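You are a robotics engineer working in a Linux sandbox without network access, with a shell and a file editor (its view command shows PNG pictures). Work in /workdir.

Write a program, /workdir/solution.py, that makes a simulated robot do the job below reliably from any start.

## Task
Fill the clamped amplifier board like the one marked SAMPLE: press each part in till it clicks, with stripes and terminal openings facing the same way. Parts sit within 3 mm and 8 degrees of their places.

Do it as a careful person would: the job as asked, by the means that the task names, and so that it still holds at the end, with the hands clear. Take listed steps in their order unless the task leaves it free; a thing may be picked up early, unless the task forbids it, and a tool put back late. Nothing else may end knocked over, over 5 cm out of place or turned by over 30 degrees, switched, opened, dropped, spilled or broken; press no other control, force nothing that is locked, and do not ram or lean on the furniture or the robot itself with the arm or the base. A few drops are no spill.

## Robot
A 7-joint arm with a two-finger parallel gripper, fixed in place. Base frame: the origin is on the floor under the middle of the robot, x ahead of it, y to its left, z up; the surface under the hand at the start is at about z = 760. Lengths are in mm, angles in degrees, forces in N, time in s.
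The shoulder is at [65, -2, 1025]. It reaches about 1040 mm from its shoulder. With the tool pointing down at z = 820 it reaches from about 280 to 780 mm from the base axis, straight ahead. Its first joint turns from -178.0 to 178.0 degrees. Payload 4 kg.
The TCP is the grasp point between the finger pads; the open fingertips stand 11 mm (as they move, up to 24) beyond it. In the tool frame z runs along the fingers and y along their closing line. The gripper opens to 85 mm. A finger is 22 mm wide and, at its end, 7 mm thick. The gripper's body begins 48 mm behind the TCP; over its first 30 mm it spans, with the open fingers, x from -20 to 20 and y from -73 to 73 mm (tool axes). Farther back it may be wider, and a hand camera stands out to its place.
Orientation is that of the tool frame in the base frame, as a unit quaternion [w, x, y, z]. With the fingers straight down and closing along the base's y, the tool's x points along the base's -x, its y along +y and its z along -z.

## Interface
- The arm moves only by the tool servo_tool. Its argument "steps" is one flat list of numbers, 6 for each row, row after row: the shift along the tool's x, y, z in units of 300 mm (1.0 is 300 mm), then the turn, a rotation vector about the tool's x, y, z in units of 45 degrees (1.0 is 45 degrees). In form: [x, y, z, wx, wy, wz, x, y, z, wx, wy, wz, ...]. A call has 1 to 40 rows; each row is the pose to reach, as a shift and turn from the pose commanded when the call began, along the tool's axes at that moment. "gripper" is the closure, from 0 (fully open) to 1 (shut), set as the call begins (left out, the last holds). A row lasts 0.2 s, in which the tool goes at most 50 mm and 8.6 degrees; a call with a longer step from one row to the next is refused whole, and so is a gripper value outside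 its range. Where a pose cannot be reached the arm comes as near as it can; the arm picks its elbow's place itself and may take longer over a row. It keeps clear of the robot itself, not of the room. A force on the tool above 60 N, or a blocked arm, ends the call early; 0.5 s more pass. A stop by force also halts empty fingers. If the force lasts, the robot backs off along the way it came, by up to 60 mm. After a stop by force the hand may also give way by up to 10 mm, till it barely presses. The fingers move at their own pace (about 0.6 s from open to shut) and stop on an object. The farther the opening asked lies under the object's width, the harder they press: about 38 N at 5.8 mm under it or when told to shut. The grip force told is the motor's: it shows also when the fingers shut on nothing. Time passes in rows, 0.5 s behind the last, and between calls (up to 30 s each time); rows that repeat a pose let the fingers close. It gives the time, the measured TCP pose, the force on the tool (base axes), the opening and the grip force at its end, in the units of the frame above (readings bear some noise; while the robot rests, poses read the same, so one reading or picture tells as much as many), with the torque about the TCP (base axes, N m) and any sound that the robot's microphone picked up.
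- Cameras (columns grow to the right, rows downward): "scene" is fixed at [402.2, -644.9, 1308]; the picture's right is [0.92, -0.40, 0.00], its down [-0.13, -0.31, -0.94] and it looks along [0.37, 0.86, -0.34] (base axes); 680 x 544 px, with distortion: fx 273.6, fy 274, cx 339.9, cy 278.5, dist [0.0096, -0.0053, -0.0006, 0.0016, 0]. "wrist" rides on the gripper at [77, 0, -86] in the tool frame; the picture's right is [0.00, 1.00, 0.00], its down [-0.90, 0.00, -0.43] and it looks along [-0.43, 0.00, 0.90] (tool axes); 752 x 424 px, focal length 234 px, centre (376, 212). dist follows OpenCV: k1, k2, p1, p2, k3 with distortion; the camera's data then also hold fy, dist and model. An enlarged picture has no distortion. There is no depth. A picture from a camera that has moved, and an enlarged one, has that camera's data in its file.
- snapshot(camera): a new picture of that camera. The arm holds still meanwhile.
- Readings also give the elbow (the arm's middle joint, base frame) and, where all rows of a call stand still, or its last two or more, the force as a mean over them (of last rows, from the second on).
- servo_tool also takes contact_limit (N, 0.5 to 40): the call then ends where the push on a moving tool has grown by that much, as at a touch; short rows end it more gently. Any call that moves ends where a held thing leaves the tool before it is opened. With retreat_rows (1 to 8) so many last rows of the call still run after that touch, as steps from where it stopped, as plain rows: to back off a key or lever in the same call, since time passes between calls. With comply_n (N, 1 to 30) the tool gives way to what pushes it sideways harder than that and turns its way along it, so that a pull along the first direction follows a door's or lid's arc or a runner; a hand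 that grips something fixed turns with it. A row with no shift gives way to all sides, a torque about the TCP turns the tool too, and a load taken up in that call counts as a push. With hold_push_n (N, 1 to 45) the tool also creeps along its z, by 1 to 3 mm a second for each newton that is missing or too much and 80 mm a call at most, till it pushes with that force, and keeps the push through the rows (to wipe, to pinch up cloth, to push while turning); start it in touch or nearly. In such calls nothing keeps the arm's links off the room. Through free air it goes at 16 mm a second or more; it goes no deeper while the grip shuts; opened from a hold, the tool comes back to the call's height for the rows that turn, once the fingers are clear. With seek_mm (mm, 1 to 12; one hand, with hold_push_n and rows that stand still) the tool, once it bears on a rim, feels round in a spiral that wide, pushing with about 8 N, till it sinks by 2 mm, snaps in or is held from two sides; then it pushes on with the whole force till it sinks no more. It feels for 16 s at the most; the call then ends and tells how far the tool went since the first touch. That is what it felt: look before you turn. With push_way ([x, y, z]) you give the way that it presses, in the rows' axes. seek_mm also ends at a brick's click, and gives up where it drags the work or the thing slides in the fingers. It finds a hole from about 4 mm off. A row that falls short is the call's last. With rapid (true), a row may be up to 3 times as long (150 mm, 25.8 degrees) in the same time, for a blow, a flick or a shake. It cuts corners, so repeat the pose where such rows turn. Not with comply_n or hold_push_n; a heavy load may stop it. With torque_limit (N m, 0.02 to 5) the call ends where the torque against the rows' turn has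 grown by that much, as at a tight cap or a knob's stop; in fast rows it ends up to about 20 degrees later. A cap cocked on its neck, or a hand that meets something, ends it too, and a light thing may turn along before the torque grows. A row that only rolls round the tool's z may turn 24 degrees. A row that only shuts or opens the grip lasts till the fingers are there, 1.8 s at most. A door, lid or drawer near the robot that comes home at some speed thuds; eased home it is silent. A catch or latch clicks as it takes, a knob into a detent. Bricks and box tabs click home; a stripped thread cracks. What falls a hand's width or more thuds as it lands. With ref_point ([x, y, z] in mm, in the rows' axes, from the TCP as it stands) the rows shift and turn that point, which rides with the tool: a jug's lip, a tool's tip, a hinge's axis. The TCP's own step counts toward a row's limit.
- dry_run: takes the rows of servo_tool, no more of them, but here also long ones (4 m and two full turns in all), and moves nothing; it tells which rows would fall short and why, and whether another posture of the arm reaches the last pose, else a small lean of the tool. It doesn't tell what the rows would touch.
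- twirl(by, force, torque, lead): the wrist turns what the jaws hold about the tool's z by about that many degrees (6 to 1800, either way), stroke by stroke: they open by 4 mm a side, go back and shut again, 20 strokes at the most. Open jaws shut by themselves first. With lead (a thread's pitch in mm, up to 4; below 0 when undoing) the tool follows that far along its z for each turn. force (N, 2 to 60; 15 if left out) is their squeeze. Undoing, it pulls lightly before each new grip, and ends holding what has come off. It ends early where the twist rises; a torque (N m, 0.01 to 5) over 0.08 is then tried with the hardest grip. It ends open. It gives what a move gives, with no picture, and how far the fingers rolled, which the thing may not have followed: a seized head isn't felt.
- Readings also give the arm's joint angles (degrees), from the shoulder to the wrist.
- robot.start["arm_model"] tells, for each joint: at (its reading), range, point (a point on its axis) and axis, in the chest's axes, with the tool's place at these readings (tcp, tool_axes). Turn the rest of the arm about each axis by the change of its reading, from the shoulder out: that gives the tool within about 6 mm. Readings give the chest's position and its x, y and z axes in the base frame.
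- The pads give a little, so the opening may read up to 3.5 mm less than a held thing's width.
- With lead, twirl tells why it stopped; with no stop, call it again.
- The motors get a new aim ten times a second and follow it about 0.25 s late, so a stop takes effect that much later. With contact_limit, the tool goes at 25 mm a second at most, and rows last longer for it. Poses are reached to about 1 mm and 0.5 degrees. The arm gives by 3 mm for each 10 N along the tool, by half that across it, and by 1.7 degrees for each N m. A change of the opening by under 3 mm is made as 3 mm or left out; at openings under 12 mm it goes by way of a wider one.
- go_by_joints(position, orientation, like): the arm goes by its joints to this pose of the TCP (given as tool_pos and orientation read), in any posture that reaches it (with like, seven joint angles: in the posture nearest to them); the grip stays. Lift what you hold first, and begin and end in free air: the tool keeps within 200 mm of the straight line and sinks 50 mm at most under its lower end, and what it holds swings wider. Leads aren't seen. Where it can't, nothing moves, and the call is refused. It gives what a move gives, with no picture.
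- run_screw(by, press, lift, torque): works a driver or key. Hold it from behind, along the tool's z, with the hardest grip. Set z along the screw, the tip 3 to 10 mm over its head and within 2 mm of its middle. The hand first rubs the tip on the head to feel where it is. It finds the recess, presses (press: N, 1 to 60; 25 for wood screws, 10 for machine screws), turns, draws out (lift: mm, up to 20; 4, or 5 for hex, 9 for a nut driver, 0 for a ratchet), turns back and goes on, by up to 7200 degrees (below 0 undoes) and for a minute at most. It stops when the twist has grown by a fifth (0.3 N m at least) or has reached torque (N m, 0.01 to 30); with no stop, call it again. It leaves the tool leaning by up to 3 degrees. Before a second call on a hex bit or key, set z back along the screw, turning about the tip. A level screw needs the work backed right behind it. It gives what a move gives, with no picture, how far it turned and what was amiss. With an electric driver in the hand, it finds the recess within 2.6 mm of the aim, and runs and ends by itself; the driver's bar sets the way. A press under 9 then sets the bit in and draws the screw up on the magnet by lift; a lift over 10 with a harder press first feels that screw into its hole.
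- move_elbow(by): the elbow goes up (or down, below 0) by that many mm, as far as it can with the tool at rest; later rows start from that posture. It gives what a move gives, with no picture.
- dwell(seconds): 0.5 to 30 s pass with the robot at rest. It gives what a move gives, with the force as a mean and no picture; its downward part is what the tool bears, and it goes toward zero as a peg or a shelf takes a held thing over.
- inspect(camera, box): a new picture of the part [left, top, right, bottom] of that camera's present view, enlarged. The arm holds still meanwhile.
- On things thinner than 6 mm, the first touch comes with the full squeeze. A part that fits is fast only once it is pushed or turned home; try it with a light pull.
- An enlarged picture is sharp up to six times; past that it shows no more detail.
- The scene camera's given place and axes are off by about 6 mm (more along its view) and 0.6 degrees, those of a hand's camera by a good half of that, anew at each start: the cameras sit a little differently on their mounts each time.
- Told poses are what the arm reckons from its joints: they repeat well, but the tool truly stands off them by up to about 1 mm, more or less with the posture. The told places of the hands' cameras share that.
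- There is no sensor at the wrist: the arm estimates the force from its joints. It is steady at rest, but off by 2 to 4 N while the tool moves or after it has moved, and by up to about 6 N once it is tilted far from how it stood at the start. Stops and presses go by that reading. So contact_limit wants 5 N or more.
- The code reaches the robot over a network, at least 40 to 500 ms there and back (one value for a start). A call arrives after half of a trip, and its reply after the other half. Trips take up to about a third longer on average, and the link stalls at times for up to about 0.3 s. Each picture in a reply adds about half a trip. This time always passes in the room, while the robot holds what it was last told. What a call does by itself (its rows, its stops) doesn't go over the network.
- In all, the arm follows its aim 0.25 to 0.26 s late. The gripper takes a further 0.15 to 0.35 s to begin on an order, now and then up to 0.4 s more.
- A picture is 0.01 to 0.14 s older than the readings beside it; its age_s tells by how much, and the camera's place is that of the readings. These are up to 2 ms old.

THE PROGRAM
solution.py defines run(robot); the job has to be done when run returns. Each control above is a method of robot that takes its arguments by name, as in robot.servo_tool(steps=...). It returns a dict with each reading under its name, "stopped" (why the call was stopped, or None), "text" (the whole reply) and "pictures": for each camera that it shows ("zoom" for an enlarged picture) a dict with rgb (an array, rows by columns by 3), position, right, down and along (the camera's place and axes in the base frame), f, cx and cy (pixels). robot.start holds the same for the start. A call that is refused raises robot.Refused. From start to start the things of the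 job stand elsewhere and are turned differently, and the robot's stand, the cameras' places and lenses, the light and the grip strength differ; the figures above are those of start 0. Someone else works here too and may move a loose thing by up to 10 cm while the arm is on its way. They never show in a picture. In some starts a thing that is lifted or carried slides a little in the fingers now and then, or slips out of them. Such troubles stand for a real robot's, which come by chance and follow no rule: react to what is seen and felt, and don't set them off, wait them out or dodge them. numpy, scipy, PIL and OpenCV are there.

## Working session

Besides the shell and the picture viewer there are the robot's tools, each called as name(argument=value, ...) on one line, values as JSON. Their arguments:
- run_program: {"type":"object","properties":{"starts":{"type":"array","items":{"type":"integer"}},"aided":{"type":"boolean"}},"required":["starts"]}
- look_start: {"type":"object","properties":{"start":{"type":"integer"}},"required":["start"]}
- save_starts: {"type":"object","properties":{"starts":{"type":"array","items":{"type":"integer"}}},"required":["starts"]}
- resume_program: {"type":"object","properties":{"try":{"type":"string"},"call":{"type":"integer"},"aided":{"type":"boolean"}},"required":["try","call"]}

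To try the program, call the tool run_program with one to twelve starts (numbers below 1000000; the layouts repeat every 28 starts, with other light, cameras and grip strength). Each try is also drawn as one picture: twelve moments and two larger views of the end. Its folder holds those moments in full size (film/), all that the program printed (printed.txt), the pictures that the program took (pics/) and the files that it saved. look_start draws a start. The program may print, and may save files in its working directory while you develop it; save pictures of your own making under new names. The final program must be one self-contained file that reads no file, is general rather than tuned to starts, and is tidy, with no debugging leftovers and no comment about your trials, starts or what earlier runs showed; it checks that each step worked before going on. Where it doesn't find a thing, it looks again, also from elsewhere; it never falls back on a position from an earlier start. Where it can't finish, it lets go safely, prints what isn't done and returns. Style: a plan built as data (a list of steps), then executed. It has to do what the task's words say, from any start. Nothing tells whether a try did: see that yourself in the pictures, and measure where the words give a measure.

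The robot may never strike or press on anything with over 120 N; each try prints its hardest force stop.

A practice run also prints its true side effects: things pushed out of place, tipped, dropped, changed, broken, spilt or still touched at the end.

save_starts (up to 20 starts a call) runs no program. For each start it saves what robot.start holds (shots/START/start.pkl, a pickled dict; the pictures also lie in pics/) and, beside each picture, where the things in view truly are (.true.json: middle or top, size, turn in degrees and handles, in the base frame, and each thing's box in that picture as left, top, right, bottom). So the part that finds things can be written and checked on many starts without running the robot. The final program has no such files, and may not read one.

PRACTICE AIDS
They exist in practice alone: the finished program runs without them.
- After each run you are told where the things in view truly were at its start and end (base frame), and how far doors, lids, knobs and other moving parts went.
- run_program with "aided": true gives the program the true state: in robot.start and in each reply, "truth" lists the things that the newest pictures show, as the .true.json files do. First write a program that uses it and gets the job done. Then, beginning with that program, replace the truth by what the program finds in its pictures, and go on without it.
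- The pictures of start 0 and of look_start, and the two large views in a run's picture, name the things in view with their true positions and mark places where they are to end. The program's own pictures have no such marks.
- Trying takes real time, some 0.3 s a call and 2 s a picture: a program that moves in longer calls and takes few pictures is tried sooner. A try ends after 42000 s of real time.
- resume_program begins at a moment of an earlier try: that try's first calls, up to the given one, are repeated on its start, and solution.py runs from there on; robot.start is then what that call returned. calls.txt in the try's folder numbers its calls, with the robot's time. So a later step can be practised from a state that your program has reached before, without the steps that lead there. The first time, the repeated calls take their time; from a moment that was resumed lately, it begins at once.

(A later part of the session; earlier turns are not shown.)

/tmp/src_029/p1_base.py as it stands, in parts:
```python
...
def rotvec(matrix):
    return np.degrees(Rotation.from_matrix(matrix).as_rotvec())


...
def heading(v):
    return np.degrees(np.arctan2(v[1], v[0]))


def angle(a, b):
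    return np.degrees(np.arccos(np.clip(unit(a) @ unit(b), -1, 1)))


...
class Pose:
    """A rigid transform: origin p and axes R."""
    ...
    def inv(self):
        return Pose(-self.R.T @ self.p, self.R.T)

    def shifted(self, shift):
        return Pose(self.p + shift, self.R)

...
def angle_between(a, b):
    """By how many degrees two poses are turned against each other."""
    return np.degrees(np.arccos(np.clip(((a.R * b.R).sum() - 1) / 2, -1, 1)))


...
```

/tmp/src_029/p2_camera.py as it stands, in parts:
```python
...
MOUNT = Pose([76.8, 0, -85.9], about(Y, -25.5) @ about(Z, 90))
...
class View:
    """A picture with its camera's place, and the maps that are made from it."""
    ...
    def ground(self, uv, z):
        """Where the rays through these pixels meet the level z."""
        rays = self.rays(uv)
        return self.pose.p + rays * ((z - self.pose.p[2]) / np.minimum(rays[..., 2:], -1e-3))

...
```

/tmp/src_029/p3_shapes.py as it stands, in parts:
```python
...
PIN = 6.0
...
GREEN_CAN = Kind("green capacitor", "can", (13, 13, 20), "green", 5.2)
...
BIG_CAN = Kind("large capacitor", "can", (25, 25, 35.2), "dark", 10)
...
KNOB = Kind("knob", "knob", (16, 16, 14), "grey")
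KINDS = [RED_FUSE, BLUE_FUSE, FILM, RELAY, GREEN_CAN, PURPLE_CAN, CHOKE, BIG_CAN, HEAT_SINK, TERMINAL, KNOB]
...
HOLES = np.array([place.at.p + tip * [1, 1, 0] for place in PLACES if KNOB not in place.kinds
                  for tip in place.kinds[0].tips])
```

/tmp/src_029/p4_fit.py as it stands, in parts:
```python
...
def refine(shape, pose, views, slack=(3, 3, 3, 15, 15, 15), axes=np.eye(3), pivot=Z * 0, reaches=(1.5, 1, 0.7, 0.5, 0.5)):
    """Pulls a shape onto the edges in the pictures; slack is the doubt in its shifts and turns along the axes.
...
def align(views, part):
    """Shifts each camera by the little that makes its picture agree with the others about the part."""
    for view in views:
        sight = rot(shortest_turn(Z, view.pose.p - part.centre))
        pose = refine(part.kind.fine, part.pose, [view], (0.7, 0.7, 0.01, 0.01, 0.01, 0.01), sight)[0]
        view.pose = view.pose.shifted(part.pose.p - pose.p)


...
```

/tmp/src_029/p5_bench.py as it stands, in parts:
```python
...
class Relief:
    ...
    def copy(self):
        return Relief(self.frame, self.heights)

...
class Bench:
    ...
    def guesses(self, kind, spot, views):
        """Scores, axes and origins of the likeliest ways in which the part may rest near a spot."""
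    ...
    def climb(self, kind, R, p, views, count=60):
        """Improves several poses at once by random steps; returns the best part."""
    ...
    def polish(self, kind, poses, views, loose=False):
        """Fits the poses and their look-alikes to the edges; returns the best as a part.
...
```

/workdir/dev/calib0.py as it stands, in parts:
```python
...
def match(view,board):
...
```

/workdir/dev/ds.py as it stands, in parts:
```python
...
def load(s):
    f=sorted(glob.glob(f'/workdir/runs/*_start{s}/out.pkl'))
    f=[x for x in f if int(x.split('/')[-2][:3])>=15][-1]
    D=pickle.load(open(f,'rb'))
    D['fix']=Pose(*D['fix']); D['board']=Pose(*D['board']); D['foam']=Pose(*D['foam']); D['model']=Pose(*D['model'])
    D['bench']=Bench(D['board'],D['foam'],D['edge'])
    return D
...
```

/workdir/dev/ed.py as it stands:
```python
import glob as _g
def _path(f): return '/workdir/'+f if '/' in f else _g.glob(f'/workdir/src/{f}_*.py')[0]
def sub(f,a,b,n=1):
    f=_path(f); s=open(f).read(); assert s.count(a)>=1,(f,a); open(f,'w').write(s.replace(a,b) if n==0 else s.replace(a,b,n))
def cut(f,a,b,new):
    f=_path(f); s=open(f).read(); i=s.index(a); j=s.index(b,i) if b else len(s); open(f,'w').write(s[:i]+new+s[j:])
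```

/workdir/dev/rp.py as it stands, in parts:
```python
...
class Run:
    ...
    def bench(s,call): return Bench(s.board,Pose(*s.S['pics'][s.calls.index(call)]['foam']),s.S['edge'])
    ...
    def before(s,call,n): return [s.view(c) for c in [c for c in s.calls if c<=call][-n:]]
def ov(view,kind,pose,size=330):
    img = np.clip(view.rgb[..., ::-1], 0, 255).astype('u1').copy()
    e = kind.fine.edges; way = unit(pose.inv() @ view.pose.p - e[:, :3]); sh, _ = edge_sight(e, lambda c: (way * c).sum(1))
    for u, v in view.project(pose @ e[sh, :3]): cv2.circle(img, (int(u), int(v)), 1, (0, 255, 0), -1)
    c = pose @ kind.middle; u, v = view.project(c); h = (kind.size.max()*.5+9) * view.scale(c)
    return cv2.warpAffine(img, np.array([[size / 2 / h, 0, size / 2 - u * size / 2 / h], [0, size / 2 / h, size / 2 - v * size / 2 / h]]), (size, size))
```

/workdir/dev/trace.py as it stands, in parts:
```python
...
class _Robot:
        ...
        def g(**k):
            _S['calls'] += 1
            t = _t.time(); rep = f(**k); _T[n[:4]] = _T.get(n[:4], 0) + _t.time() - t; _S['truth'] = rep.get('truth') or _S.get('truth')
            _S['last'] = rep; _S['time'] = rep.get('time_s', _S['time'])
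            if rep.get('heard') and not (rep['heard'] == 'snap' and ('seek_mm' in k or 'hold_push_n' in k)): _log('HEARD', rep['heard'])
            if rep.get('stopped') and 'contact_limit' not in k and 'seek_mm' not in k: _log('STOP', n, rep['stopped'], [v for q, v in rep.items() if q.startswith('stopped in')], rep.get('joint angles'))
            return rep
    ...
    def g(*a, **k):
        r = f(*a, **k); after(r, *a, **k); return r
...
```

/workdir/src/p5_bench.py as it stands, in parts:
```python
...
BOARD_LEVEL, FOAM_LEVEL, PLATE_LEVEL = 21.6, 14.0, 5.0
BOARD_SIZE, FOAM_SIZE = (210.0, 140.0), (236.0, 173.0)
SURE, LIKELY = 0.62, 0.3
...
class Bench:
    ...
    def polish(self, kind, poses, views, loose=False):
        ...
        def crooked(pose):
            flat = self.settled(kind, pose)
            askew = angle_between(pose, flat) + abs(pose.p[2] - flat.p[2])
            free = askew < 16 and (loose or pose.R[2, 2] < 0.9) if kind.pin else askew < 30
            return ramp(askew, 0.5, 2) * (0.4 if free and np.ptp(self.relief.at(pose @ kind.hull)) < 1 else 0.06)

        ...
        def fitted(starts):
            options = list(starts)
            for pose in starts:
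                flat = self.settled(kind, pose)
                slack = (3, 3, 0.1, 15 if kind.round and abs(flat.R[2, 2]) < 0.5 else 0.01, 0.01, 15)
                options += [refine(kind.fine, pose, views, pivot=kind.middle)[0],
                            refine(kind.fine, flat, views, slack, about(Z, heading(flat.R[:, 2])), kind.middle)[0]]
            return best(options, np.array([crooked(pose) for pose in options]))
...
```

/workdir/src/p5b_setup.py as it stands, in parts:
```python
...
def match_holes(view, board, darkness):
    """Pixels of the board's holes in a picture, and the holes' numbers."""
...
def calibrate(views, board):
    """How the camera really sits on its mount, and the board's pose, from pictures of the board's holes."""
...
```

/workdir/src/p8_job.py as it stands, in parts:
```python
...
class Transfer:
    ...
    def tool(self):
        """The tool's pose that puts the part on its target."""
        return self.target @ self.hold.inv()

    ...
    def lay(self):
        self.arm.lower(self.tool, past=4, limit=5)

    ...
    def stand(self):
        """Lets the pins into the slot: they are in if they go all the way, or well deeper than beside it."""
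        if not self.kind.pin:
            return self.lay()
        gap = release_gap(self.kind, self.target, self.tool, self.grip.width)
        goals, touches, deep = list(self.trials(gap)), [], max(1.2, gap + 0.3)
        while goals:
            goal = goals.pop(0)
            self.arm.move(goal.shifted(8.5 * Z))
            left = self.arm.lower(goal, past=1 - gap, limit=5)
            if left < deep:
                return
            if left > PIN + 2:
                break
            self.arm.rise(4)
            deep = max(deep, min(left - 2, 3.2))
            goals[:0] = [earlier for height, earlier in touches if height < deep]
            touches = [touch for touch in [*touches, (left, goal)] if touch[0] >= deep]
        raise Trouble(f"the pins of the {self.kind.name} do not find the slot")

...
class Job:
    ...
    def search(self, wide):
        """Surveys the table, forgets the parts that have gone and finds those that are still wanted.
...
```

View /tmp/g.jpg

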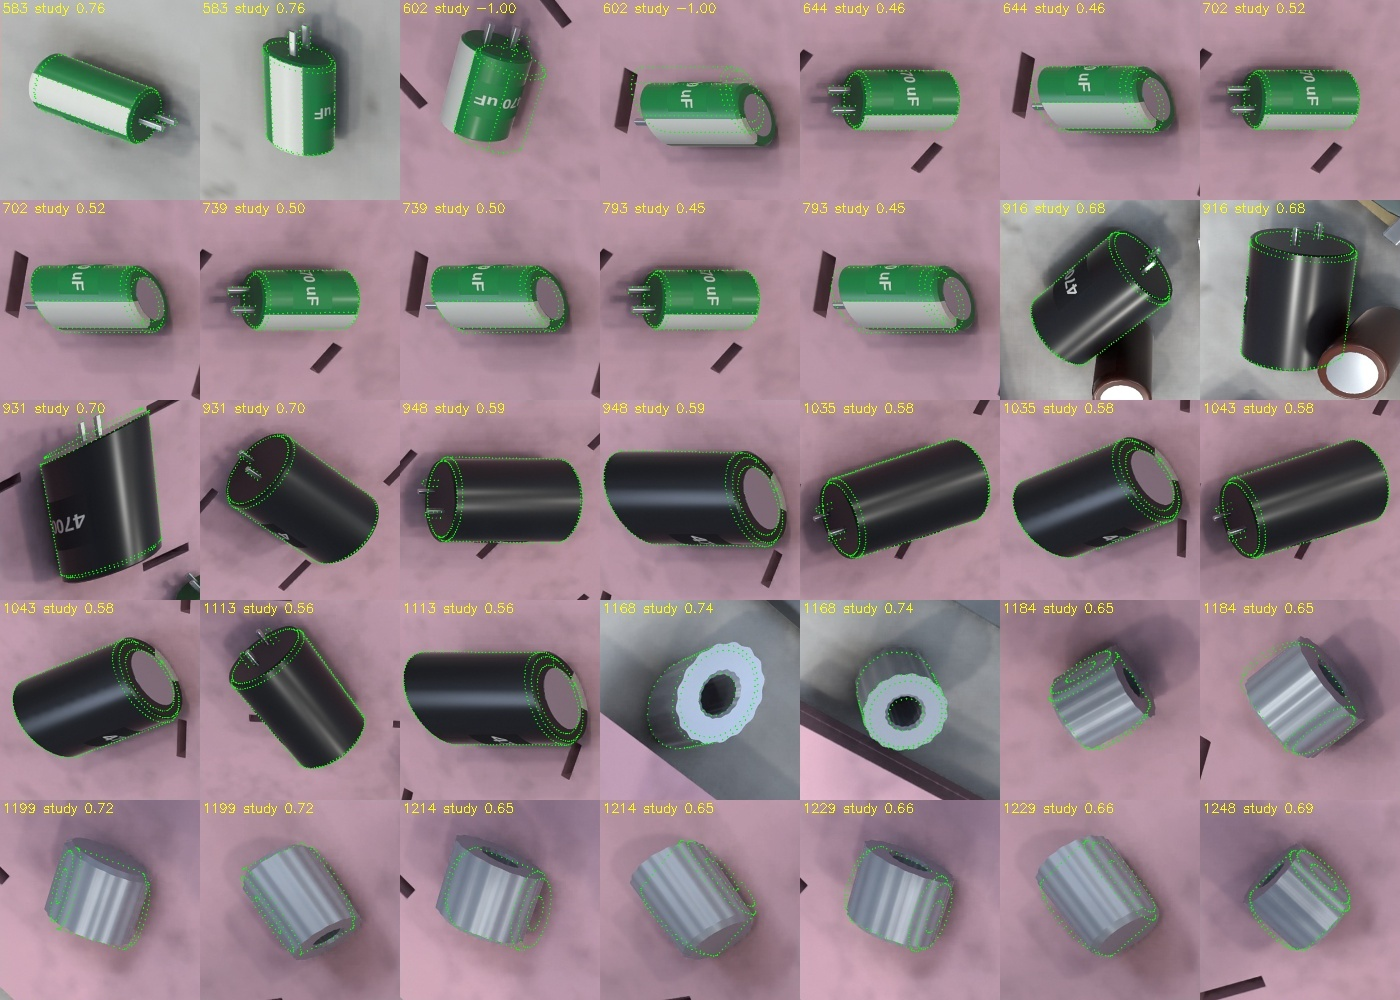

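```bash
cd /workdir && cat > /tmp/s.py <<'E'
exec(open('/workdir/dev/rp.py').read())
np.set_printoptions(suppress=True,precision=2,linewidth=200)
for n,s in [(29,11),(29,8),(29,12),(29,14),(29,9)]:
    r=Run(n,s); V=[]
    for i,e in enumerate(r.S['pics']):
        if e['foam'] is not None: break
        pic=json.load(open(r.files[i][:-3]+'json')); pic['rgb']=cv2.imread(r.files[i])[...,::-1].copy()
        V.append(View(pic,Pose(),r.S['balance']))
    fix=Pose(*r.S['fix']); print(n,s,fix.p)
    for v in V:
        m=max((match_holes(v,r.board,d) for d in (.5,.6,.7)),key=lambda m:len(m[1]))
        v.pose=v.tool@MOUNT@fix
        if len(m[1]):
            e=(r.board.inv()@v.ground(m[0],r.board.p[2])-HOLES[m[1]])[:,:2]
            print('  ',len(m[1]),'mean',e.mean(0),'sd',e.std(0),'yaw',round(heading(v.tool.R[:,0])),'lean',round(angle(v.tool.R[:,2],-Z)))
    # per-view misalignment in later studies
E
timeout 500 python /tmp/s.py; cat src/p1_base.py | sed -n 150,293p
```

```text
29 11 [ 2.68  0.28 -0.15]
   30 mean [-0.22 -0.12] sd [0.12 0.09] yaw 144 lean 0
   32 mean [-0.15  0.06] sd [0.1  0.07] yaw 51 lean 0
   30 mean [-0.05 -0.15] sd [0.09 0.08] yaw -41 lean 0
   33 mean [-0.39 -1.26] sd [0.62 0.29] yaw -26 lean 45
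   30 mean [-0.25  0.37] sd [0.14 0.06] yaw -66 lean 15
   32 mean [0.07 0.1 ] sd [0.08 0.08] yaw 6 lean 18
   31 mean [-0.34  0.18] sd [0.08 0.11] yaw 92 lean 21
29 8 [3.33 2.38 4.07]
   29 mean [ 0.03 -0.12] sd [0.09 0.07] yaw 144 lean 0
   31 mean [ 0.24 -0.2 ] sd [0.06 0.05] yaw 52 lean 0
   30 mean [-0.06  0.2 ] sd [0.1  0.07] yaw -41 lean 0
   24 mean [0.28 0.49] sd [0.21 0.18] yaw -26 lean 45
   31 mean [ 0.1  -0.42] sd [0.1  0.04] yaw -66 lean 15
   30 mean [-0.2  -0.01] sd [0.06 0.04] yaw 6 lean 18
   30 mean [0.2  0.25] sd [0.1  0.08] yaw 93 lean 21
29 12 [ 0.82  1.55 -3.92]
   22 mean [ 0.05 -0.21] sd [0.05 0.06] yaw 143 lean 0
   29 mean [0.07 0.08] sd [0.05 0.05] yaw 118 lean 31
   30 mean [0.09 0.04] sd [0.05 0.04] yaw 51 lean 0
   31 mean [0.12 0.11] sd [0.09 0.06] yaw -42 lean 0
   22 mean [-0.06  0.08] sd [0.07 0.04] yaw -28 lean 45
   30 mean [-0.23 -0.14] sd [0.09 0.05] yaw -67 lean 15
29 14 [ 1.36 -2.68 -0.89]
   30 mean [-0.06  0.09] sd [0.06 0.05] yaw 148 lean 0
   34 mean [ 0.16 -0.32] sd [0.13 0.09] yaw 122 lean 32
   30 mean [ 0.19 -0.09] sd [0.07 0.05] yaw 55 lean 0
   30 mean [ 0.08 -0.01] sd [0.07 0.06] yaw -38 lean 0
   31 mean [0.31 0.19] sd [0.2 0.1] yaw -24 lean 45
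   31 mean [-0.02 -0.01] sd [0.05 0.05] yaw -62 lean 15
29 9 [ 0.27 -0.84 -1.18]
   29 mean [ 0.02 -0.17] sd [0.08 0.05] yaw 149 lean 0
   31 mean [ 0.03 -0.04] sd [0.07 0.03] yaw 56 lean 0
   29 mean [-0.08 -0.15] sd [0.06 0.04] yaw -36 lean 0
   23 mean [-0.09  0.22] sd [0.07 0.05] yaw -22 lean 45
   27 mean [-0.15 -0.03] sd [0.13 0.07] yaw -62 lean 15
   30 mean [0.25 0.12] sd [0.07 0.03] yaw 11 lean 18
   30 mean [-0.02  0.01] sd [0.06 0.05] yaw 97 lean 21
        """A rough elbow-up posture for the pose."""
        azimuth = heading(pose.p)
        return np.array([azimuth, 50, 0, 65, 0, 65, wrap(swing_twist(pose.R)[1] - azimuth + 180)])

    def margin(self, *poses, twisting=False):
        """How many degrees the joints keep from their limits through these poses."""
        return self.follow(self.seed(poses[0]), poses, twisting)[1]

    def within_reach(self, pose):
        """The pose, drawn toward the base as far as is needed to keep the elbow bent."""
        *level, height = pose @ self.wrist - self.shoulder
        excess = np.hypot(*level) - np.sqrt(max(self.span ** 2 - height ** 2, 0))
        return pose.shifted(-max(excess, 0) * unit(np.r_[level, 0]))


def blend(a, b, laps=0, step=40.0, turn=7.5):
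    """Poses along the straight way from a to b, with extra whole turns of the yaw."""
    (swing_a, yaw_a), (swing_b, yaw_b) = swing_twist(a.R), swing_twist(b.R)
    twist = wrap(yaw_b - yaw_a) + 360 * laps
    turning = abs(twist) + np.linalg.norm(swing_b - swing_a)
    count = int(np.ceil(max(1, np.linalg.norm(b.p - a.p) / step, turning / turn)))
    return [Pose(a.p + t * (b.p - a.p), rot(swing_a + t * (swing_b - swing_a)) @ tool_axes(yaw_a + t * twist))
            for t in np.arange(1, count + 1) / count]


SHORT = "it fell short"


class Arm:
    """Moves the tool along poses given in the base frame.

    `aim` is the pose that was last commanded; `clicks` counts the parts heard to go home, less those that came out.
    """

    def __init__(self, robot):
        self.robot = robot
        self.kinematics = Kinematics(robot.start)
        self.bias, self.clicks, self.touched = np.zeros(3), 0, False
        self.note(robot.start)
        self.aim, self.samples = self.pose, 1

    def note(self, reply):
        w, x, y, z = reply["orientation"]
        self.pose = Pose(reply["tool_pos"] + self.bias, Rotation.from_quat([x, y, z, w]).as_matrix())
        self.joints = np.array(reply["joint angles"])
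        self.opening = reply["opening"]
        heard = str(reply.get("heard"))
        self.clicks += heard.count("snap") + heard.count("click") - heard.count("pop")

    def adjust(self, seen):
        """Takes in the tool's pose as a picture's data tell it, which is finer than the readings."""
        self.bias += 0.1 * (seen.p - self.pose.p)
        self.pose = seen

    def run(self, poses, **options):
        """Runs the poses as rows; returns why that was stopped, or None."""
        for first in range(0, len(poses), 40):
            rows = [self.aim.inv() @ pose for pose in poses[first:first + 40]]
            steps = np.concatenate([np.r_[row.p / 300, rotvec(row.R) / 45] for row in rows])
            reply = self.robot.servo_tool(steps=steps.tolist(), **options)
            self.note(reply)
            self.aim = poses[first + len(rows) - 1]
            if reply["stopped"] or np.linalg.norm(self.aim.p - self.pose.p) > 8:
                self.aim, self.samples = self.pose, 0
                return reply["stopped"] or SHORT
        return None

    def way(self, goal, step=40.0):
        """Rows straight to the goal, turning the way round that the wrist allows."""
        twist = wrap(swing_twist(goal.R)[1] - swing_twist(self.aim.R)[1])
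        options = []
        for laps in (0, -np.sign(twist)):
            rows = [*map(self.kinematics.within_reach, blend(self.aim, goal, laps, step)[:-1]), goal]
            joints, margin = self.kinematics.follow(self.joints, rows[:-1:2] + rows[-1:])
            options.append((abs(joints[6]) + 500 * (margin < -30), rows))
            if options[-1][0] < 155:
                break
        return min(options, key=lambda option: option[0])[1]

    def settle(self):
        """In free air the readings tell what pose is commanded."""
        error = np.r_[self.pose.p - self.aim.p, rotvec(self.pose.R @ self.aim.R.T)]
        self.samples = 1 if np.abs(error).max() > 1.6 else min(self.samples + 1, 4)
        self.aim = self.aim.nudged(error / self.samples)

    def move(self, goal, route=None, **options):
        """Goes through free air, straight or by the rows that `route` makes for the goal."""
        for _ in range(2):
            stopped = self.run((route or self.way)(goal) + [goal] * 2, **options)
            if stopped != SHORT:
                break
        if stopped:
            raise Trouble(f"the arm was stopped on its way: {stopped}")
        self.settle()

    def lower(self, goal, past=0.0, limit=6.0, up=Z):
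        """Goes down to `past` mm beyond the goal, or to a touch; returns the height left above the goal."""
        start = (self.aim.p - goal.p) @ up
        heights = np.r_[np.arange(start - 3, 9, -3), np.arange(min(start - 1, 8), -past, -1.0), -past]
        self.touched = bool(self.run([goal.shifted(height * up) for height in heights], contact_limit=limit))
        left = (self.pose.p - goal.p) @ up
        if self.touched:
            self.aim = goal.shifted(left * up)
        return left

    def rise(self, height):
        """Goes straight up, gently at first."""
        steps = [z for z in (2, 5, 10, 18, 30, 55, 80, 110) if z < height] + [height]
        stopped = self.run([self.kinematics.within_reach(self.aim.shifted(z * Z)) for z in steps])
        if stopped not in (None, SHORT):
            raise Trouble(f"the arm could not rise: {stopped}")

    def push(self):
        """Presses down on what it touches till a click is heard: slowly, then with a little more swing."""
        clicks = self.clicks
        for step in (2, 3):
            stopped = self.run([self.aim.shifted(-depth * Z) for depth in range(step, 25, step)], contact_limit=40)
            if self.clicks > clicks or not stopped:
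                return

    def seek(self, force):
        """Feels round for an opening underneath and pushes down into it."""
        self.run([self.aim] * 2, hold_push_n=force, seek_mm=3, push_way=(-self.aim.R[2]).tolist())
        self.aim, self.samples = self.pose, 0

    def open_to(self, opening):
        self.run([self.aim], gripper=closure(opening))

    def raise_elbow(self):
        if abs(self.joints[2]) > 25:
            self.note(self.robot.move_elbow(by=150))

    def unwind(self, point):
        """Takes up the plain elbow-up posture, with the fingers down at that point."""
        home = Pose(point, tool_axes(heading(point) + 180))
        joints = self.kinematics.follow(self.kinematics.seed(home), [home])[0]
        x, y, z, w = Rotation.from_matrix(home.R).as_quat().tolist()
        self.note(self.robot.go_by_joints(position=home.p.tolist(), orientation=[w, x, y, z], like=joints.tolist()))
        self.aim, self.samples = self.pose, 0


def closure(opening):
    """The gripper's setting for an opening."""
    return float(np.clip(1 - (opening - 0.4) / 85, 0, 1))
```

```bash
cd /workdir && cat > /tmp/s.py <<'E'
exec(open('/workdir/dev/rp.py').read())
np.set_printoptions(suppress=True,precision=2,linewidth=200)
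for n,s in [(29,11),(29,8)]:
    r=Run(n,s); V=[]
    for i,e in enumerate(r.S['pics']):
        if e['foam'] is not None: break
        pic=json.load(open(r.files[i][:-3]+'json')); pic['rgb']=cv2.imread(r.files[i])[...,::-1].copy()
        V.append(View(pic,Pose(),r.S['balance'])); print(pic.get('age_s'),end=' ')
    print()
    for k in range(-1,len(V)):
        fix,b=calibrate([v for i,v in enumerate(V) if i!=k],r.board)
        out=''
        if s==11 and k in(-1,3):
            r.S['fix']=(fix.p,fix.R); r.board0=r.board
            for c,m,kind in[(644,2,GREEN_CAN),(948,2,BIG_CAN),(1184,2,KNOB),(1214,2,KNOB),(583,2,GREEN_CAN)]:
                W=r.before(c,m); B=r.bench(c); p=B.climb(kind,*B.guesses(kind,W[-1].target,W)[1:],W); out+=f' {p.score:.2f}'
        print(s,k,fix.p,rotvec(fix.R),b.p,out,flush=True)
E
timeout 550 python /tmp/s.py; head -24 runs/029_start11/calls.txt | cut -c1-100
```

```text
0.026 0.036 0.046 0.038 0.038 0.038 0.015 
11 -1 [ 2.68  0.28 -0.15] [-0.07 -0.01  0.33] [379.39 472.72 781.9 ]  0.57 0.60 0.63 0.65 0.71
11 0 [ 2.61  0.38 -0.13] [-0.02  0.    0.33] [379.46 472.74 781.79] 
11 1 [ 2.75  0.28 -0.13] [-0.06 -0.03  0.32] [379.42 472.7  781.81] 
11 2 [ 2.68  0.21 -0.13] [-0.1   0.    0.34] [379.42 472.72 781.93] 
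11 3 [ 2.96  0.2  -0.31] [-0.14 -0.13  0.51] [379.39 472.79 782.15]  0.47 0.55 0.61 0.64 0.62
11 4 [ 2.55  0.19 -0.13] [-0.12 -0.02  0.42] [379.29 472.68 781.82] 
11 5 [ 2.67  0.27 -0.17] [-0.07 -0.    0.31] [379.38 472.74 781.93] 
11 6 [ 2.76  0.4  -0.22] [-0.03  0.01  0.19] [379.43 472.68 781.97] 
0.138 0.132 0.126 0.12 0.137 0.121 0.138 
8 -1 [3.32 2.39 4.07] [-0.02  0.18  0.06] [380.97 471.37 781.94] 
8 0 [3.32 2.32 4.04] [-0.04  0.18  0.05] [380.99 471.4  781.98] 
8 1 [3.33 2.44 4.06] [-0.02  0.19  0.06] [380.96 471.42 782.01] 
8 2 [3.26 2.44 4.07] [-0.02  0.18  0.06] [380.93 471.32 781.91] 
8 3 [3.12 1.99 4.66] [-0.02  0.25 -0.02] [380.92 471.29 781.17] 
8 4 [3.42 2.37 3.98] [-0.01  0.18  0.02] [381.06 471.44 782.03] 
8 5 [3.26 2.48 4.09] [-0.01  0.18  0.1 ] [380.98 471.32 781.94] 
8 6 [3.33 2.46 4.  ] [-0.02  0.19  0.08] [380.91 471.37 782.09] 
1 5.8 s servo_tool
2 5.9 s snapshot
3 11.2 s servo_tool
4 11.3 s inspect
5 14.9 s servo_tool
6 15.0 s inspect
7 18.7 s servo_tool
8 18.8 s inspect
9 21.4 s servo_tool
10 21.5 s inspect
11 25.2 s servo_tool
12 25.3 s inspect
13 29.1 s servo_tool
14 29.2 s inspect
15 32.7 s servo_tool
16 32.8 s inspect
17 36.7 s servo_tool
18 36.8 s inspect
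19 39.1 s servo_tool
20 39.2 s inspect
21 44.3 s servo_tool
22 44.4 s inspect
23 46.7 s servo_tool
24 46.8 s inspect
```

```bash
cd /workdir && cat > /tmp/s.py <<'E'
exec(open('/workdir/dev/rp.py').read())
import re
np.set_printoptions(suppress=True,precision=1,linewidth=200)
KN={k.name:k for k in KINDS}
for n,s in [(29,11),(29,8)]:
    r=Run(n,s); rows=[]
    for line in open(r.dir+'/log.txt'):
        m=re.match(r'\[(\d+) .*study (relay|film capacitor|green capacitor|purple capacitor|large capacitor|choke) at',line)
        if not m: continue
        c=int(m[1]); st=r.S['states'].get(c)
        if not st: continue
        nm,pp,sc,org=st['parts'][-1]; kind=KN[nm]; pose=Pose(*pp)
        if nm!=m[2]: continue
        V=r.before(c,2); out=''
        P=[]
        for v in V:
            q=refine(kind.fine,pose,[v],(3,3,.01,.01,.01,.01),pivot=kind.middle,reaches=(2.5,1.5,1,.7,.5))[0]; P.append(q.p)
        d=(P[0]-P[1])[:2]
        A=np.hstack([ (v.tool.R[:2,:2]*sg) for v,sg in zip(V,(1,))])-V[1].tool.R[:2,:2]
        sl=[(pose.p-v.pose.p)[:2]/(v.pose.p-pose.p)[2] for v in V]
        rows.append((A,sl[0]-sl[1],d,pose.p[2]>772))
        print(s,c,nm[:8],round(sc,2),'z',round(pose.p[2]),'d',d,'dslope',sl[0]-sl[1],'yaws',[round(heading(v.tool.R[:,0])) for v in V],'lean',[round(angle(v.tool.R[:,2],-Z)) for v in V]) if s==11 and len(rows)<22 else 0
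        if len(rows)>26: break
    M=np.vstack([np.c_[A,sl] for A,sl,d,f in rows]); b=np.concatenate([d for A,sl,d,f in rows]); x=np.linalg.lstsq(M,b,rcond=None)[0]
    print(s,'tool offset xy, dz',x.round(2),'rms before',b.std().round(2),'after',(b-M@x).std().round(2))
E
timeout 580 python /tmp/s.py
```

```text
11 157 large ca 0.67 z 773 d [-0.6 -0.2] dslope [ 0.8 -0.1] yaws [29, -32] lean [0, 15]
11 186 large ca 0.88 z 773 d [ 0.5 -0.5] dslope [0.5 0.7] yaws [135, 135] lean [0, 15]
11 204 large ca 0.62 z 787 d [-0.8  0.3] dslope [-0.8 -1.1] yaws [105, 135] lean [0, 15]
11 229 large ca 0.75 z 774 d [0.1 0.6] dslope [-0.4 -0.4] yaws [36, 6] lean [0, 0]
11 249 choke 0.74 z 769 d [ 1.1 -0.3] dslope [-0.2  0.9] yaws [-46, -105] lean [0, 0]
11 266 choke 0.68 z 783 d [-1.6 -0.4] dslope [ 0.9 -0.3] yaws [165, 105] lean [1, 0]
11 287 choke 1.16 z 774 d [-0.6  0.5] dslope [-0.4 -0.4] yaws [91, 61] lean [0, 15]
11 306 choke 0.84 z 769 d [ 0.4 -1.2] dslope [0.7 0.5] yaws [104, 104] lean [0, 15]
11 321 choke 1.15 z 774 d [-0.3  0.8] dslope [-0.4 -0.4] yaws [75, 15] lean [0, 0]
11 340 film cap 0.84 z 765 d [-0.4 -0.6] dslope [0.6 0.1] yaws [135, 45] lean [0, 0]
11 355 film cap 0.83 z 779 d [-0.3  1.3] dslope [-0.3 -0.6] yaws [95, 35] lean [0, 0]
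11 373 film cap 0.55 z 772 d [0.7 0.6] dslope [-0.4  0.4] yaws [-15, -75] lean [0, 0]
11 393 purple c 0.76 z 767 d [1.3 0.6] dslope [-0.4  0.8] yaws [165, 164] lean [0, 15]
11 412 purple c 0.65 z 781 d [-0.2  1.3] dslope [-0.8 -1.1] yaws [105, -15] lean [0, 0]
11 428 purple c 0.99 z 774 d [-0.1  0.7] dslope [-0.4 -0.4] yaws [-12, -12] lean [0, 0]
11 510 purple c 0.76 z 767 d [ 0.2 -0.8] dslope [0.7 0.5] yaws [105, 105] lean [0, 15]
11 525 purple c 0.99 z 774 d [-0.5  0.4] dslope [-0.4 -0.4] yaws [-48, -48] lean [0, 0]
11 544 green ca 0.74 z 766 d [ 0.5 -0.1] dslope [-0.7  0.5] yaws [-47, -77] lean [15, 0]
11 563 green ca 0.9 z 774 d [-0.2  0.4] dslope [-0.4 -0.4] yaws [-48, -48] lean [0, 0]
11 583 green ca 0.76 z 767 d [ 0.3 -1.2] dslope [0.6 0.7] yaws [-108, 162] lean [0, 15]
11 800 film cap 0.87 z 765 d [ 0.1 -0.5] dslope [0.3 0.6] yaws [-75, 15] lean [0, 0]
11 tool offset xy, dz [ 0.5 -0.  -0.5] rms before 0.72 after 0.56
8 tool offset xy, dz [-0.2  0.3 -0.6] rms before 0.57 after 0.36
```

```bash
cd /workdir && python - <<'E'
import re,glob,numpy as np,pickle
for f in sorted(glob.glob('runs/02[689]*/log.txt')):
    T=[];F=[];lay=[];st=[];prev=''
    for line in open(f):
        m=re.search(r'study (relay|film capacitor|choke|terminal block) at \[(.*?)\] tilt 90.*ERR \[(.*?)\]',line)
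        if m:
            z=float(m[2].split()[2]); e=float(m[3].split()[2]); (F if z>0 else T).append(e)
        if 'PLAN' in line: prev=line
        m=re.search(r'lower left (\S+) touch',line)
        if m and 'PLAN lay' in prev: lay.append(float(m[1]))
        if m and 'PLAN stand' in prev and float(m[1])>2.5: st.append(float(m[1]))
    if T and F: print(f[5:17],'table %.1f foam %.1f'%(np.mean(T),np.mean(F)),'lay touch %.1f'%np.median(lay),'stand miss',len(st),np.round(np.median(st),1) if st else '')
E
grep -n "FOAM_LEVEL\|BOARD_LEVEL" src/*.py | cut -c1-140; cat src/p7_plan.py
```

```text
026_start1/l table 0.7 foam 1.5 lay touch -0.9 stand miss 19 4.6
026_start10/ table -0.2 foam 0.7 lay touch -1.0 stand miss 7 4.1
026_start19/ table 0.2 foam 1.2 lay touch -1.1 stand miss 2 4.2
026_start20/ table 0.1 foam 1.1 lay touch -1.1 stand miss 4 4.0
026_start24/ table 0.3 foam 1.3 lay touch -0.9 stand miss 0 
026_start27/ table 0.2 foam 1.1 lay touch -0.9 stand miss 0 
026_start5/l table 1.2 foam 2.2 lay touch -1.3 stand miss 3 4.7
026_start7/l table 0.3 foam 1.3 lay touch -1.1 stand miss 6 4.6
028_start1/l table 0.5 foam 1.4 lay touch -0.8 stand miss 14 4.6
028_start2/l table 0.4 foam 1.4 lay touch -1.1 stand miss 8 4.1
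028_start27/ table -0.0 foam 1.2 lay touch -1.1 stand miss 2 4.1
028_start4/l table 0.4 foam 1.4 lay touch -0.3 stand miss 47 4.3
028_start5/l table 1.2 foam 2.2 lay touch -0.9 stand miss 25 4.2
028_start7/l table 0.4 foam 1.3 lay touch -0.9 stand miss 16 4.5
029_start11/ table 0.2 foam 1.2 lay touch -0.7 stand miss 83 3.0
029_start12/ table 0.1 foam 1.0 lay touch -1.1 stand miss 9 4.5
029_start14/ table 0.3 foam 1.2 lay touch -1.1 stand miss 1 5.0
029_start8/l table 0.3 foam 1.3 lay touch -0.9 stand miss 9 3.7
029_start9/l table 0.2 foam 1.2 lay touch -0.9 stand miss 11 4.5
src/p5_bench.py:5:BOARD_LEVEL, FOAM_LEVEL, PLATE_LEVEL = 21.6, 14.0, 5.0
src/p5_bench.py:71:        self.board, self.table = board, board.p[2] - BOARD_LEVEL
src/p5_bench.py:73:        self.foam = foam.at_height(self.table + FOAM_LEVEL)
src/p5_bench.py:77:                       Box(self.foam, [*-half, -FOAM_LEVEL], [*half, 0], "foam"),
src/p5_bench.py:79:                       Box(self.base, [-113, -50, 0], [113, 50, BOARD_LEVEL - 0.3], "dark"),
src/p5_bench.py:80:                       Box(self.base, [-100, -65, 0], [100, 65, BOARD_LEVEL - 0.3], "dark"),
src/p5b_setup.py:85:    points = board @ np.stack(np.broadcast_arrays(np.arange(150, 400, 5.0), ys[:, None], -BOARD_LEVEL), -1)
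src/p6_eyes.py:101:            for foam, board in product(slabs(view, pink, self.table + FOAM_LEVEL, FOAM_SIZE),
src/p6_eyes.py:102:                                       slabs(view, crimson, self.table + BOARD_LEVEL, BOARD_SIZE)):
src/p6_eyes.py:117:        self.table = board.p[2] - BOARD_LEVEL


# ---------------------------------------------------------------- planning moves

CLEARANCES = [(4.0, 6), (3.0, 3), (2.0, 2), (1.5, 1), (1.5, 0)]  # play of each jaw, berth round other things
SKIM, HEADROOM = 0.8, 5.0  # least gap under the fingers, and under the rest of the hand
TURNING = (45, 50, 55, 60, 64)


class Move:
    """One way to shift a part: 'insert', 'stand' or 'lay' it, so that its direction `up` points up.

    The fingers lean by one of `leans` when they take it and may reach `overhang` mm below its new underside.
    `targets` asks a planner for the poses in which it may end; grips of less merit than `least` are not used.
    A part that has to be levered out has a `seam`, along which the jaws best close.
    """

    def __init__(self, name, up, leans, overhang, targets, least=-np.inf, seam=None):
        self.name, self.up, self.leans, self.overhang = name, up, leans, overhang
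        self.targets, self.least, self.seam = targets, least, seam


class Grip:
    """A way to take a part: the tool's pose, the opening before, the width held, and how good that is."""

    def __init__(self, tool, opening, width, merit):
        self.tool, self.opening, self.width, self.merit = tool, opening, width, merit
        side = tool.R[:, 1]
        self.up = unit(Z - side * side[2])


def release_gap(kind, target, tool, width):
    """How far above its target a part has to be let go for the fingers to stay off the ground."""
    lowest = tool.p[2] + undersides(tool.R, width)[0][:, 2].min()
    return max((target @ kind.body)[:, 2].min() + SKIM - lowest, 0)


def closing_ways(part, move):
    """Nearly level directions for the jaws, each with a penalty."""
    R, level = part.pose.R, circle(1, 24)[:12]
    if not part.kind.round:
        own = list(R.T)
    elif abs(R[2, 2]) < 0.9:
        own = [R[:, 2], unit(np.cross(R[:, 2], Z))]
    else:
        own = list(level @ R.T)
    if move.seam is not None:
        return [(way, 0.6 * (1 - abs(way @ move.seam))) for way in own if abs(way[2]) < 0.35]
    ways = [(way, 0.25 * abs(way @ R[:, 2]) + 0.4 * abs(way @ R[:, 0]) * (move.name == "insert" and part.kind.pin > 0))
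            for way in own if abs(way[2]) < 0.35 and abs(way @ R @ move.up) < 0.1]
    if move.name == "lay" and (R @ move.up)[2] > 0.7:
        askew = [(way, np.degrees(np.arccos(min(np.abs(np.dot(own, way)).max(), 1)))) for way in level]
        ways += [(way, 0.3 + 0.005 * off) for way, off in askew if off > 6]
    return ways


def grips(part, move, relief, play, least_bite, handicap):
    """The best grip for each direction of the jaws and each lean. A can's stripe best faces the camera."""
    points, up = part.pose @ part.kind.points, part.pose.R @ move.up
    underside, found = (part.pose @ part.kind.body @ up).min(), []
    slides, lifts = np.arange(-22, 22.1, 2 if move.name == "lay" else 0.5), np.array([0, 1, 2, 3, 4, 6, 9, 13, 18])
    for way, penalty in closing_ways(part, move):
        along = points @ way
        width = np.ptp(along)
        squared = Pose(part.centre, part.kind.squared(part.pose.R, way))
        if angle_between(squared, part.pose) > 4:
            swept = squared @ (part.kind.cloud - part.kind.middle)
            penalty += 0.35 * (relief.at(swept) > swept[:, 2] + 2).any()
        opening = max(width + 2 * play, 12.5)
        middle = part.centre + way * (along.min() + width / 2 - part.centre @ way)
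        faces = [face[::len(face) // 90 + 1]
                 for face in (points[along < along.min() + 0.2], points[along > along.max() - 0.2])]
        for side, lean in product((way, -way), move.leans):
            down = unit(side * side[2] - Z)
            R = np.column_stack([np.cross(side, down), side, down]) @ about(Y, lean)
            if R[:, 2] @ up > -0.42:
                continue
            tip = tip_reach(width)
            spots = middle - tip * R[:, 2] + slides[:, None] * unit(np.cross(side, Z))
            fingers, palm = (np.vstack(pair) for pair in zip(undersides(R, opening), undersides(R, width)))
            rise = np.max([(relief.at(spots[:, None] + hand) + gap - spots[:, 2:] - hand[:, 2]).max(1)
                           for hand, gap in ((fingers, SKIM), (palm, HEADROOM))], 0)
            spots = (spots[:, None] + np.add.outer(rise, lifts)[..., None] * -down).reshape(-1, 3)
            bites = [np.minimum(tip - (face @ R[:, 2] - spots @ R[:, 2:]), FINGER - np.abs(face @ R[:, 0] - spots @ R[:, :1]))
                     for face in faces]
            share = np.min([ramp(bite, 0, 3).mean(1) * (bite.max(1) > least_bite) for bite in bites], 0)
            overhang = underside - spots @ up - min((rows[:, :3] @ (up @ R)).min() for rows in hand_surfaces(round(width)))
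            intrusion = tip + spots @ R[:, 2] - (points @ R[:, 2]).min()
            merit = np.sqrt(share) - 0.04 * np.maximum(overhang + SKIM, 0) - 0.003 * np.abs(slides).repeat(len(lifts))
            merit[(share < 0.08) | (overhang > move.overhang) | (intrusion > PAD + 1)] = -np.inf
            best = merit.argmax()
            if merit[best] > -np.inf:
                slant = abs(lean) + angle(R[:, 2], -up)
                averted = move.name == "insert" and part.kind.style == "can" and R[:, 0] @ part.pose.R[:, 0] < -0.1
                merit = merit[best] - penalty - handicap - 0.003 * slant - 0.25 * averted
                found.append(Grip(Pose(spots[best], R), opening, width, merit))
    return found


class Planner:
    """Chooses how a part is taken and where it is put next, on the way to its seat.

    Where nothing else will do it turns bold: it then allows twisted postures, more lean and a thinner bite.
    """

    def __init__(self, kinematics, bench, relief, slots, shunned, seat):
        self.kinematics, self.bench, self.slots, self.shunned, self.seat = kinematics, bench, slots, shunned, seat
        self.reliefs = {berth: relief.grown(berth) for _, berth in CLEARANCES}
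        self.verdicts, self.bold = {}, False

    def moods(self):
        for self.bold in (False, True):
            self.verdicts = {}
            yield

    def reachable(self, tool):
        if self.bold:
            return self.kinematics.margin(tool, tool.shifted(25 * Z), twisting=True) > 2
        return self.kinematics.margin(tool, tool.at_height(max(self.bench.table + TRAVEL, tool.p[2] + 30))) > 4

    def free_round(self, points, radius, berth):
        """Whether the foam is bare on a circle round each point."""
        return self.reliefs[berth].at(points[..., None, :] + circle(radius, 24)).max(-1) < points[..., 2] + 1

    @cached_property
    def free_spots(self):
        """Some points on the foam, well apart; best are those with room round them and no slot near."""
        foam, chosen = self.bench.foam, []
        spots = foam @ np.array([[x, y, 0] for x in range(-84, 85, 12) for y in range(-60, 49, 4)])
        room = sum(self.free_round(spots, radius, 6) for radius in range(0, 50, 10))
        gap = np.min([np.linalg.norm(spots - middle, axis=1) for middle, _ in self.slots] or [22], 0).clip(0, 22)
        for spot in spots[np.argsort(0.04 * np.linalg.norm(spots - foam.p, axis=1) - 10 * room - gap)]:
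            if len(chosen) < 8 and all(np.linalg.norm(spot - other) > 30 for other in chosen):
                chosen.append(spot)
        return chosen

    def standing(self, kind, leave=None, roomy=False):
        """Poses in which the part can stand on the foam, with its pins in a slot other than the one it is to leave."""
        foam = self.bench.foam
        if not kind.pin:
            return [Pose(spot, about(Z, yaw)) for spot in self.free_spots[:4] for yaw in range(0, 360, 30)]
        slots = [(length - kind.spacing - kind.pin_width, middle) for middle, length in self.slots
                 if (leave is None or np.linalg.norm((middle - leave)[:2]) > 10)
                 and (not roomy or all(self.free_round(middle, radius, 2) for radius in (14, 21, 28)))]
        slots.sort(key=lambda slot: 0.01 * np.linalg.norm(slot[1] - foam.p) - min(slot[0], 4))
        return [Pose(middle, foam.R @ about(Z, turn)) for play, middle in slots for turn in (0, 180)
                if play > (0.5 if kind in FUSES else 1)]

    def seated(self, turns):
        return [self.bench.board @ self.seat @ Pose(R=about(Z, turn)) for turn in turns]

    def lying(self, part, up):
        """Poses in which the part lies on the foam with that direction up, best with its pins away from the robot."""
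        kind, R = part.kind, rot(shortest_turn(up, Z))
        for spot, turn in product(self.free_spots, (25, -25, 50, -50, 0, 80, -80, 110, -110, 150, -150)):
            turned = about(Z, heading(spot) + turn - heading(-R[:, 2])) @ R
            yield Pose(self.bench.drop(kind, turned[None], spot[None])[0], turned)

    def moves(self, part):
        """What can be done with the part as it is, best first."""
        kind, bench = part.kind, self.bench
        up = bench.settled(kind, part.pose).R[2]
        stand = partial(Planner.standing, kind=kind, leave=part.centre if part.upright else None, roomy=part.blind)
        turns = (0,) if kind.keyed else range(0, 360, 180 if kind.pin else 30)
        seats = partial(Planner.seated, turns=turns)
        if part.upright:
            seam, overhang = (bench.foam.R[:, 1], -0.5) if bench.may_hold(part) else (None, -3)
            if part.blind:
                return [Move("stand", Z, (0,), overhang, stand, seam=seam)]
            leans = (0, 15, -15, 28, -28) if self.bold else (0,) if kind.pin else (0, 15, -15)
            return [Move("insert", Z, leans, overhang, seats, 0.1 if self.bold else 0.3, seam),
                    Move("stand", Z, (0, 15, -15, 30, 45), overhang if kind.pin else -0.5, stand, seam=seam)]
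        fetch = Move("lay", up, (0, 15, -15, 30, -30, 45, 60), -0.3, partial(Planner.lying, part=part, up=up))
        if up[2] < -0.9:
            return [Move("lay", side, (-45, -35, -28, 45, 55), 0.5, partial(Planner.lying, part=part, up=side), -0.1)
                    for side in (circle(1, 8) if kind.round else (Y, -Y))] + [fetch]
        if (part.pose.R @ up)[2] < 0.99:
            return [fetch]
        turn = Move("stand", Z, TURNING, 1.7 if kind.pin else 0.3, stand, -0.3 if part.origin else 0.2)
        shortcut = Move("insert", Z, TURNING, -3, seats, -0.3)
        return [turn, shortcut, fetch] if self.bold and kind is HEAT_SINK else [turn, fetch]

    def has_room(self, tool, opening, berth):
        fingers, palm = (points + tool.p for points in undersides(tool.R, opening))
        relief = self.reliefs[berth]
        return (fingers[:, 2] - relief.at(fingers)).min() > 0 and (palm[:, 2] - relief.at(palm)).min() > HEADROOM - 1

    def fits(self, kind, move, width, hold, target):
        """Whether the hand and the part have room at the target, and the arm gets there."""
        tool, body, on_board = target @ hold.inv(), target @ kind.body, move.name == "insert"
        gap = release_gap(kind, target, tool, width)
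        return (gap <= max(move.overhang + 1.5, 0.6) and self.has_room(tool.shifted(gap * Z), width + 8, 2 if on_board else 3)
                and (body[:, 2] - self.reliefs[0 if on_board else 3].at(body)).min() > -1 and self.reachable(tool))

    def levers(self, part, tool, width, least):
        """Ways of tilting the hand over a finger's outer edge, so that it holds the foam down as the pins come out."""
        level, ways = self.bench.foam.p[2], []
        for side in unit(np.outer((1, -1), tool.R[:, 1] * [1, 1, 0])):
            pivot, way = np.r_[(part.centre + side * (width / 2 + 3))[:2], level], []
            for tilt in range(2, 46, 2):
                tilted = Pose(pivot, about(np.cross(Z, side), tilt)) @ Pose(-pivot) @ tool
                tilted = tilted.at_height(level + 0.1 - undersides(tilted.R, width)[0][:, 2].min())
                if not self.has_room(tilted, width, 1) or self.kinematics.margin(tilted, tilted.shifted(10 * Z)) < 4:
                    break
                way.append(tilted.shifted(-min(0.4 * tilt, 4) * Z))
            ways.append((len(way) + 0.02 * (self.bench.foam.p - pivot) @ side, way))
        return [way for _, way in sorted(ways, key=lambda pair: -pair[0]) if 2 * len(way) >= least]

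    def leads_on(self, kind, pose, origin):
        """Whether a part that is laid down like that can be stood up, or one that is stood like that be inserted."""
        if origin == "insert" or (abs(pose.R[2, 2]) > 0.5 if origin == "lay" else not kind.pin):
            return True
        key = pose.p.tobytes() + pose.R.tobytes()
        if key not in self.verdicts:
            part = Part(kind, pose, origin=origin)
            self.verdicts[key] = any(self.attempt(part, move, CLEARANCES[:1 if origin == "lay" else 3])
                                     for move in self.moves(part)[:-1])
        return self.verdicts[key]

    def target(self, kind, move, width, hold):
        """Where a part that is held like that can go."""
        for target in move.targets(self):
            if self.leads_on(kind, target, move.name) and self.fits(kind, move, width, hold, target):
                return target
        return None

    def usable(self, grip):
        """Whether the arm gets to a grip, and no grip like it has failed before."""
        return self.reachable(grip.tool) and not any(
            angle_between(grip.tool, tool) < 12 and np.linalg.norm(grip.tool.p - tool.p) < 12 for tool in self.shunned)

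    def attempt(self, part, move, clearances):
        found = [grip for rank, (play, berth) in enumerate(clearances)
                 for grip in grips(part, move, self.reliefs[berth], play, 1.2 if self.bold else 1.8, 0.1 * rank)
                 if grip.merit > move.least]
        found.sort(key=lambda grip: -grip.merit)
        for tilt in (0,) if move.seam is None else (42, 32):
            for grip in islice(filter(self.usable, found), 60):
                if not tilt or self.levers(part, grip.tool, grip.width, tilt):
                    target = self.target(part.kind, move, grip.width, grip.tool.inv() @ part.pose)
                    if target:
                        return move, grip, target
        return None

    def first_move(self, part, clearances):
        return next(filter(None, (self.attempt(part, move, clearances) for move in self.moves(part))), None)

    def plan(self, part):
        """The next move for the part, with its grip and its target; None if there is no room to take it."""
        return next(filter(None, (self.first_move(part, CLEARANCES) for _ in self.moods())), None)

    def fingertips_on(self, spot, axes):
        """Those poses of the shut fingers with their tips on a spot, for which there is room."""
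        for R in axes:
            tips = undersides(R, 0)[0]
            tool = Pose(spot - tips[tips[:, 2] < tips[:, 2].min() + 0.3].mean(0), R)
            if self.has_room(tool.shifted(-3 * Z), 0, 2) and self.reachable(tool):
                yield tool

    def dragging(self, part):
        """A pose of the shut fingers on a lying part, and the shift that gets the part to where it can be taken."""
        kind, points = part.kind, part.pose @ part.kind.cloud
        axes = [tool_axes(yaw, lean) for lean, yaw in product((0, 20, 35, 50), range(0, 360, 20))]
        tools = list(self.fingertips_on(np.r_[part.centre[:2], points[:, 2].max()], axes))
        for length, way in product((12, 22, 34, 48), circle(1, 16)):
            path = np.outer(np.arange(4, length + 3, 2), way)
            moved = Part(kind, self.bench.settled(kind, part.pose.shifted(length * way)))
            if (self.reliefs[0].at(points + path[:, None]) > points[:, 2] + 1.5).any() \
                    or (self.bench.board.inv() @ moved.centre)[1] < self.bench.edge + 15:
                continue
            tool = next((tool for tool in tools if self.reachable(tool.shifted(path[-1]))
                         and all(self.has_room(tool.shifted(shift - 3 * Z), 0, 2) for shift in path[::3])), None)
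            if tool and self.first_move(moved, CLEARANCES[1:3]):
                return tool, length * way, moved
        raise Trouble(f"there is no room to take the {kind.name} or to drag it out")

    def parking(self, part, width, hold):
        """The move and the target for getting rid of a held part: on the foam, or else where it was."""
        up = self.bench.settled(part.kind, part.pose).R[2]
        move = (Move("stand", Z, (), 1.0, partial(Planner.standing, kind=part.kind)) if part.upright else
                Move("lay", up, (), 1.0, partial(Planner.lying, part=part, up=up)))
        target = (part.upright or not self.bench.on_foam(part.centre)) and self.target(part.kind, move, width, hold)
        return (move, target) if target else (Move("lay", Z, (), 0, None), part.pose)

    def pressing(self, part):
        """A pose of the shut fingers on top of a standing part."""
        axes = [tool_axes(heading(part.pose.R[:, 0]) + yaw) for yaw in (0, 180, 90, -90, 45, -45, 135, -135)]
        for tool in self.fingertips_on(part.pose @ (part.kind.height * Z), axes):
            return tool
        raise Trouble(f"there is no room to press the {part.kind.name}")
```

```bash
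cd /workdir && python - <<'E'
exec(open('/workdir/dev/ed.py').read())
sub('p5','21.6, 14.0, 5.0','21.6, 13.0, 5.0')
sub('p5','(236.0, 173.0)','(237.0, 174.0)')
sub('p8','[], max(1.2, gap + 0.3)','[], max(2.2, gap + 1.3)')
sub('p8','past=1 - gap, limit=5','past=-gap, limit=5')
sub('p8','goal.shifted(8.5 * Z)','goal.shifted(9.5 * Z)')
sub('p8','if left > PIN + 2:','if left > PIN + 3:')
sub('p8','min(left - 2, 3.2)','min(left - 2, 4.0)')
sub('p7','level + 0.1 - undersides','level + 1.1 - undersides')
sub('p5','askew = angle_between(pose, flat) + abs(pose.p[2] - flat.p[2])','askew = angle_between(pose, flat) + max(abs(pose.p[2] - flat.p[2]) - 0.8, 0)')
sub('p5','slack = (3, 3, 0.1, 15','slack = (3, 3, 0.2, 15')
E
cat > /tmp/s.py <<'E'
exec(open('/workdir/dev/rp.py').read())
np.set_printoptions(suppress=True,precision=1,linewidth=200)
r=Run(29,11); ims=[]
for c,m,kind in[(644,2,GREEN_CAN),(793,2,GREEN_CAN),(948,2,BIG_CAN),(1035,2,BIG_CAN),(1184,2,KNOB),(1199,2,KNOB),(1214,2,KNOB),(1248,2,KNOB)]:
    W=r.before(c,m); B=r.bench(c); p=B.climb(kind,*B.guesses(kind,W[-1].target,W)[1:],W); s0=p.score; align(W,p); p=B.polish(kind,[p.pose],W)
    print(c,round(s0,2),round(p.score,2),B.foam.inv()@p.centre); ims.append(np.vstack([ov(v,kind,p.pose,190) for v in W]))
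cv2.imwrite('/tmp/g.jpg',np.hstack(ims))
E
timeout 500 python /tmp/s.py
```

```text
644 0.55 0.73 [ 9.2 -1.6  6.4]
793 0.59 0.73 [ 9.1 -1.7  6.4]
948 0.63 0.66 [-34.7  35.2  12.6]
1035 0.64 0.66 [-35.5  34.7  12.6]
1184 0.65 0.65 [-26.1 -46.5   7.9]
1199 0.73 0.72 [-21.5 -48.   10.7]
1214 0.64 0.64 [-24.7 -48.1   8. ]
1248 0.75 0.79 [-22.3 -45.1  11.6]
```

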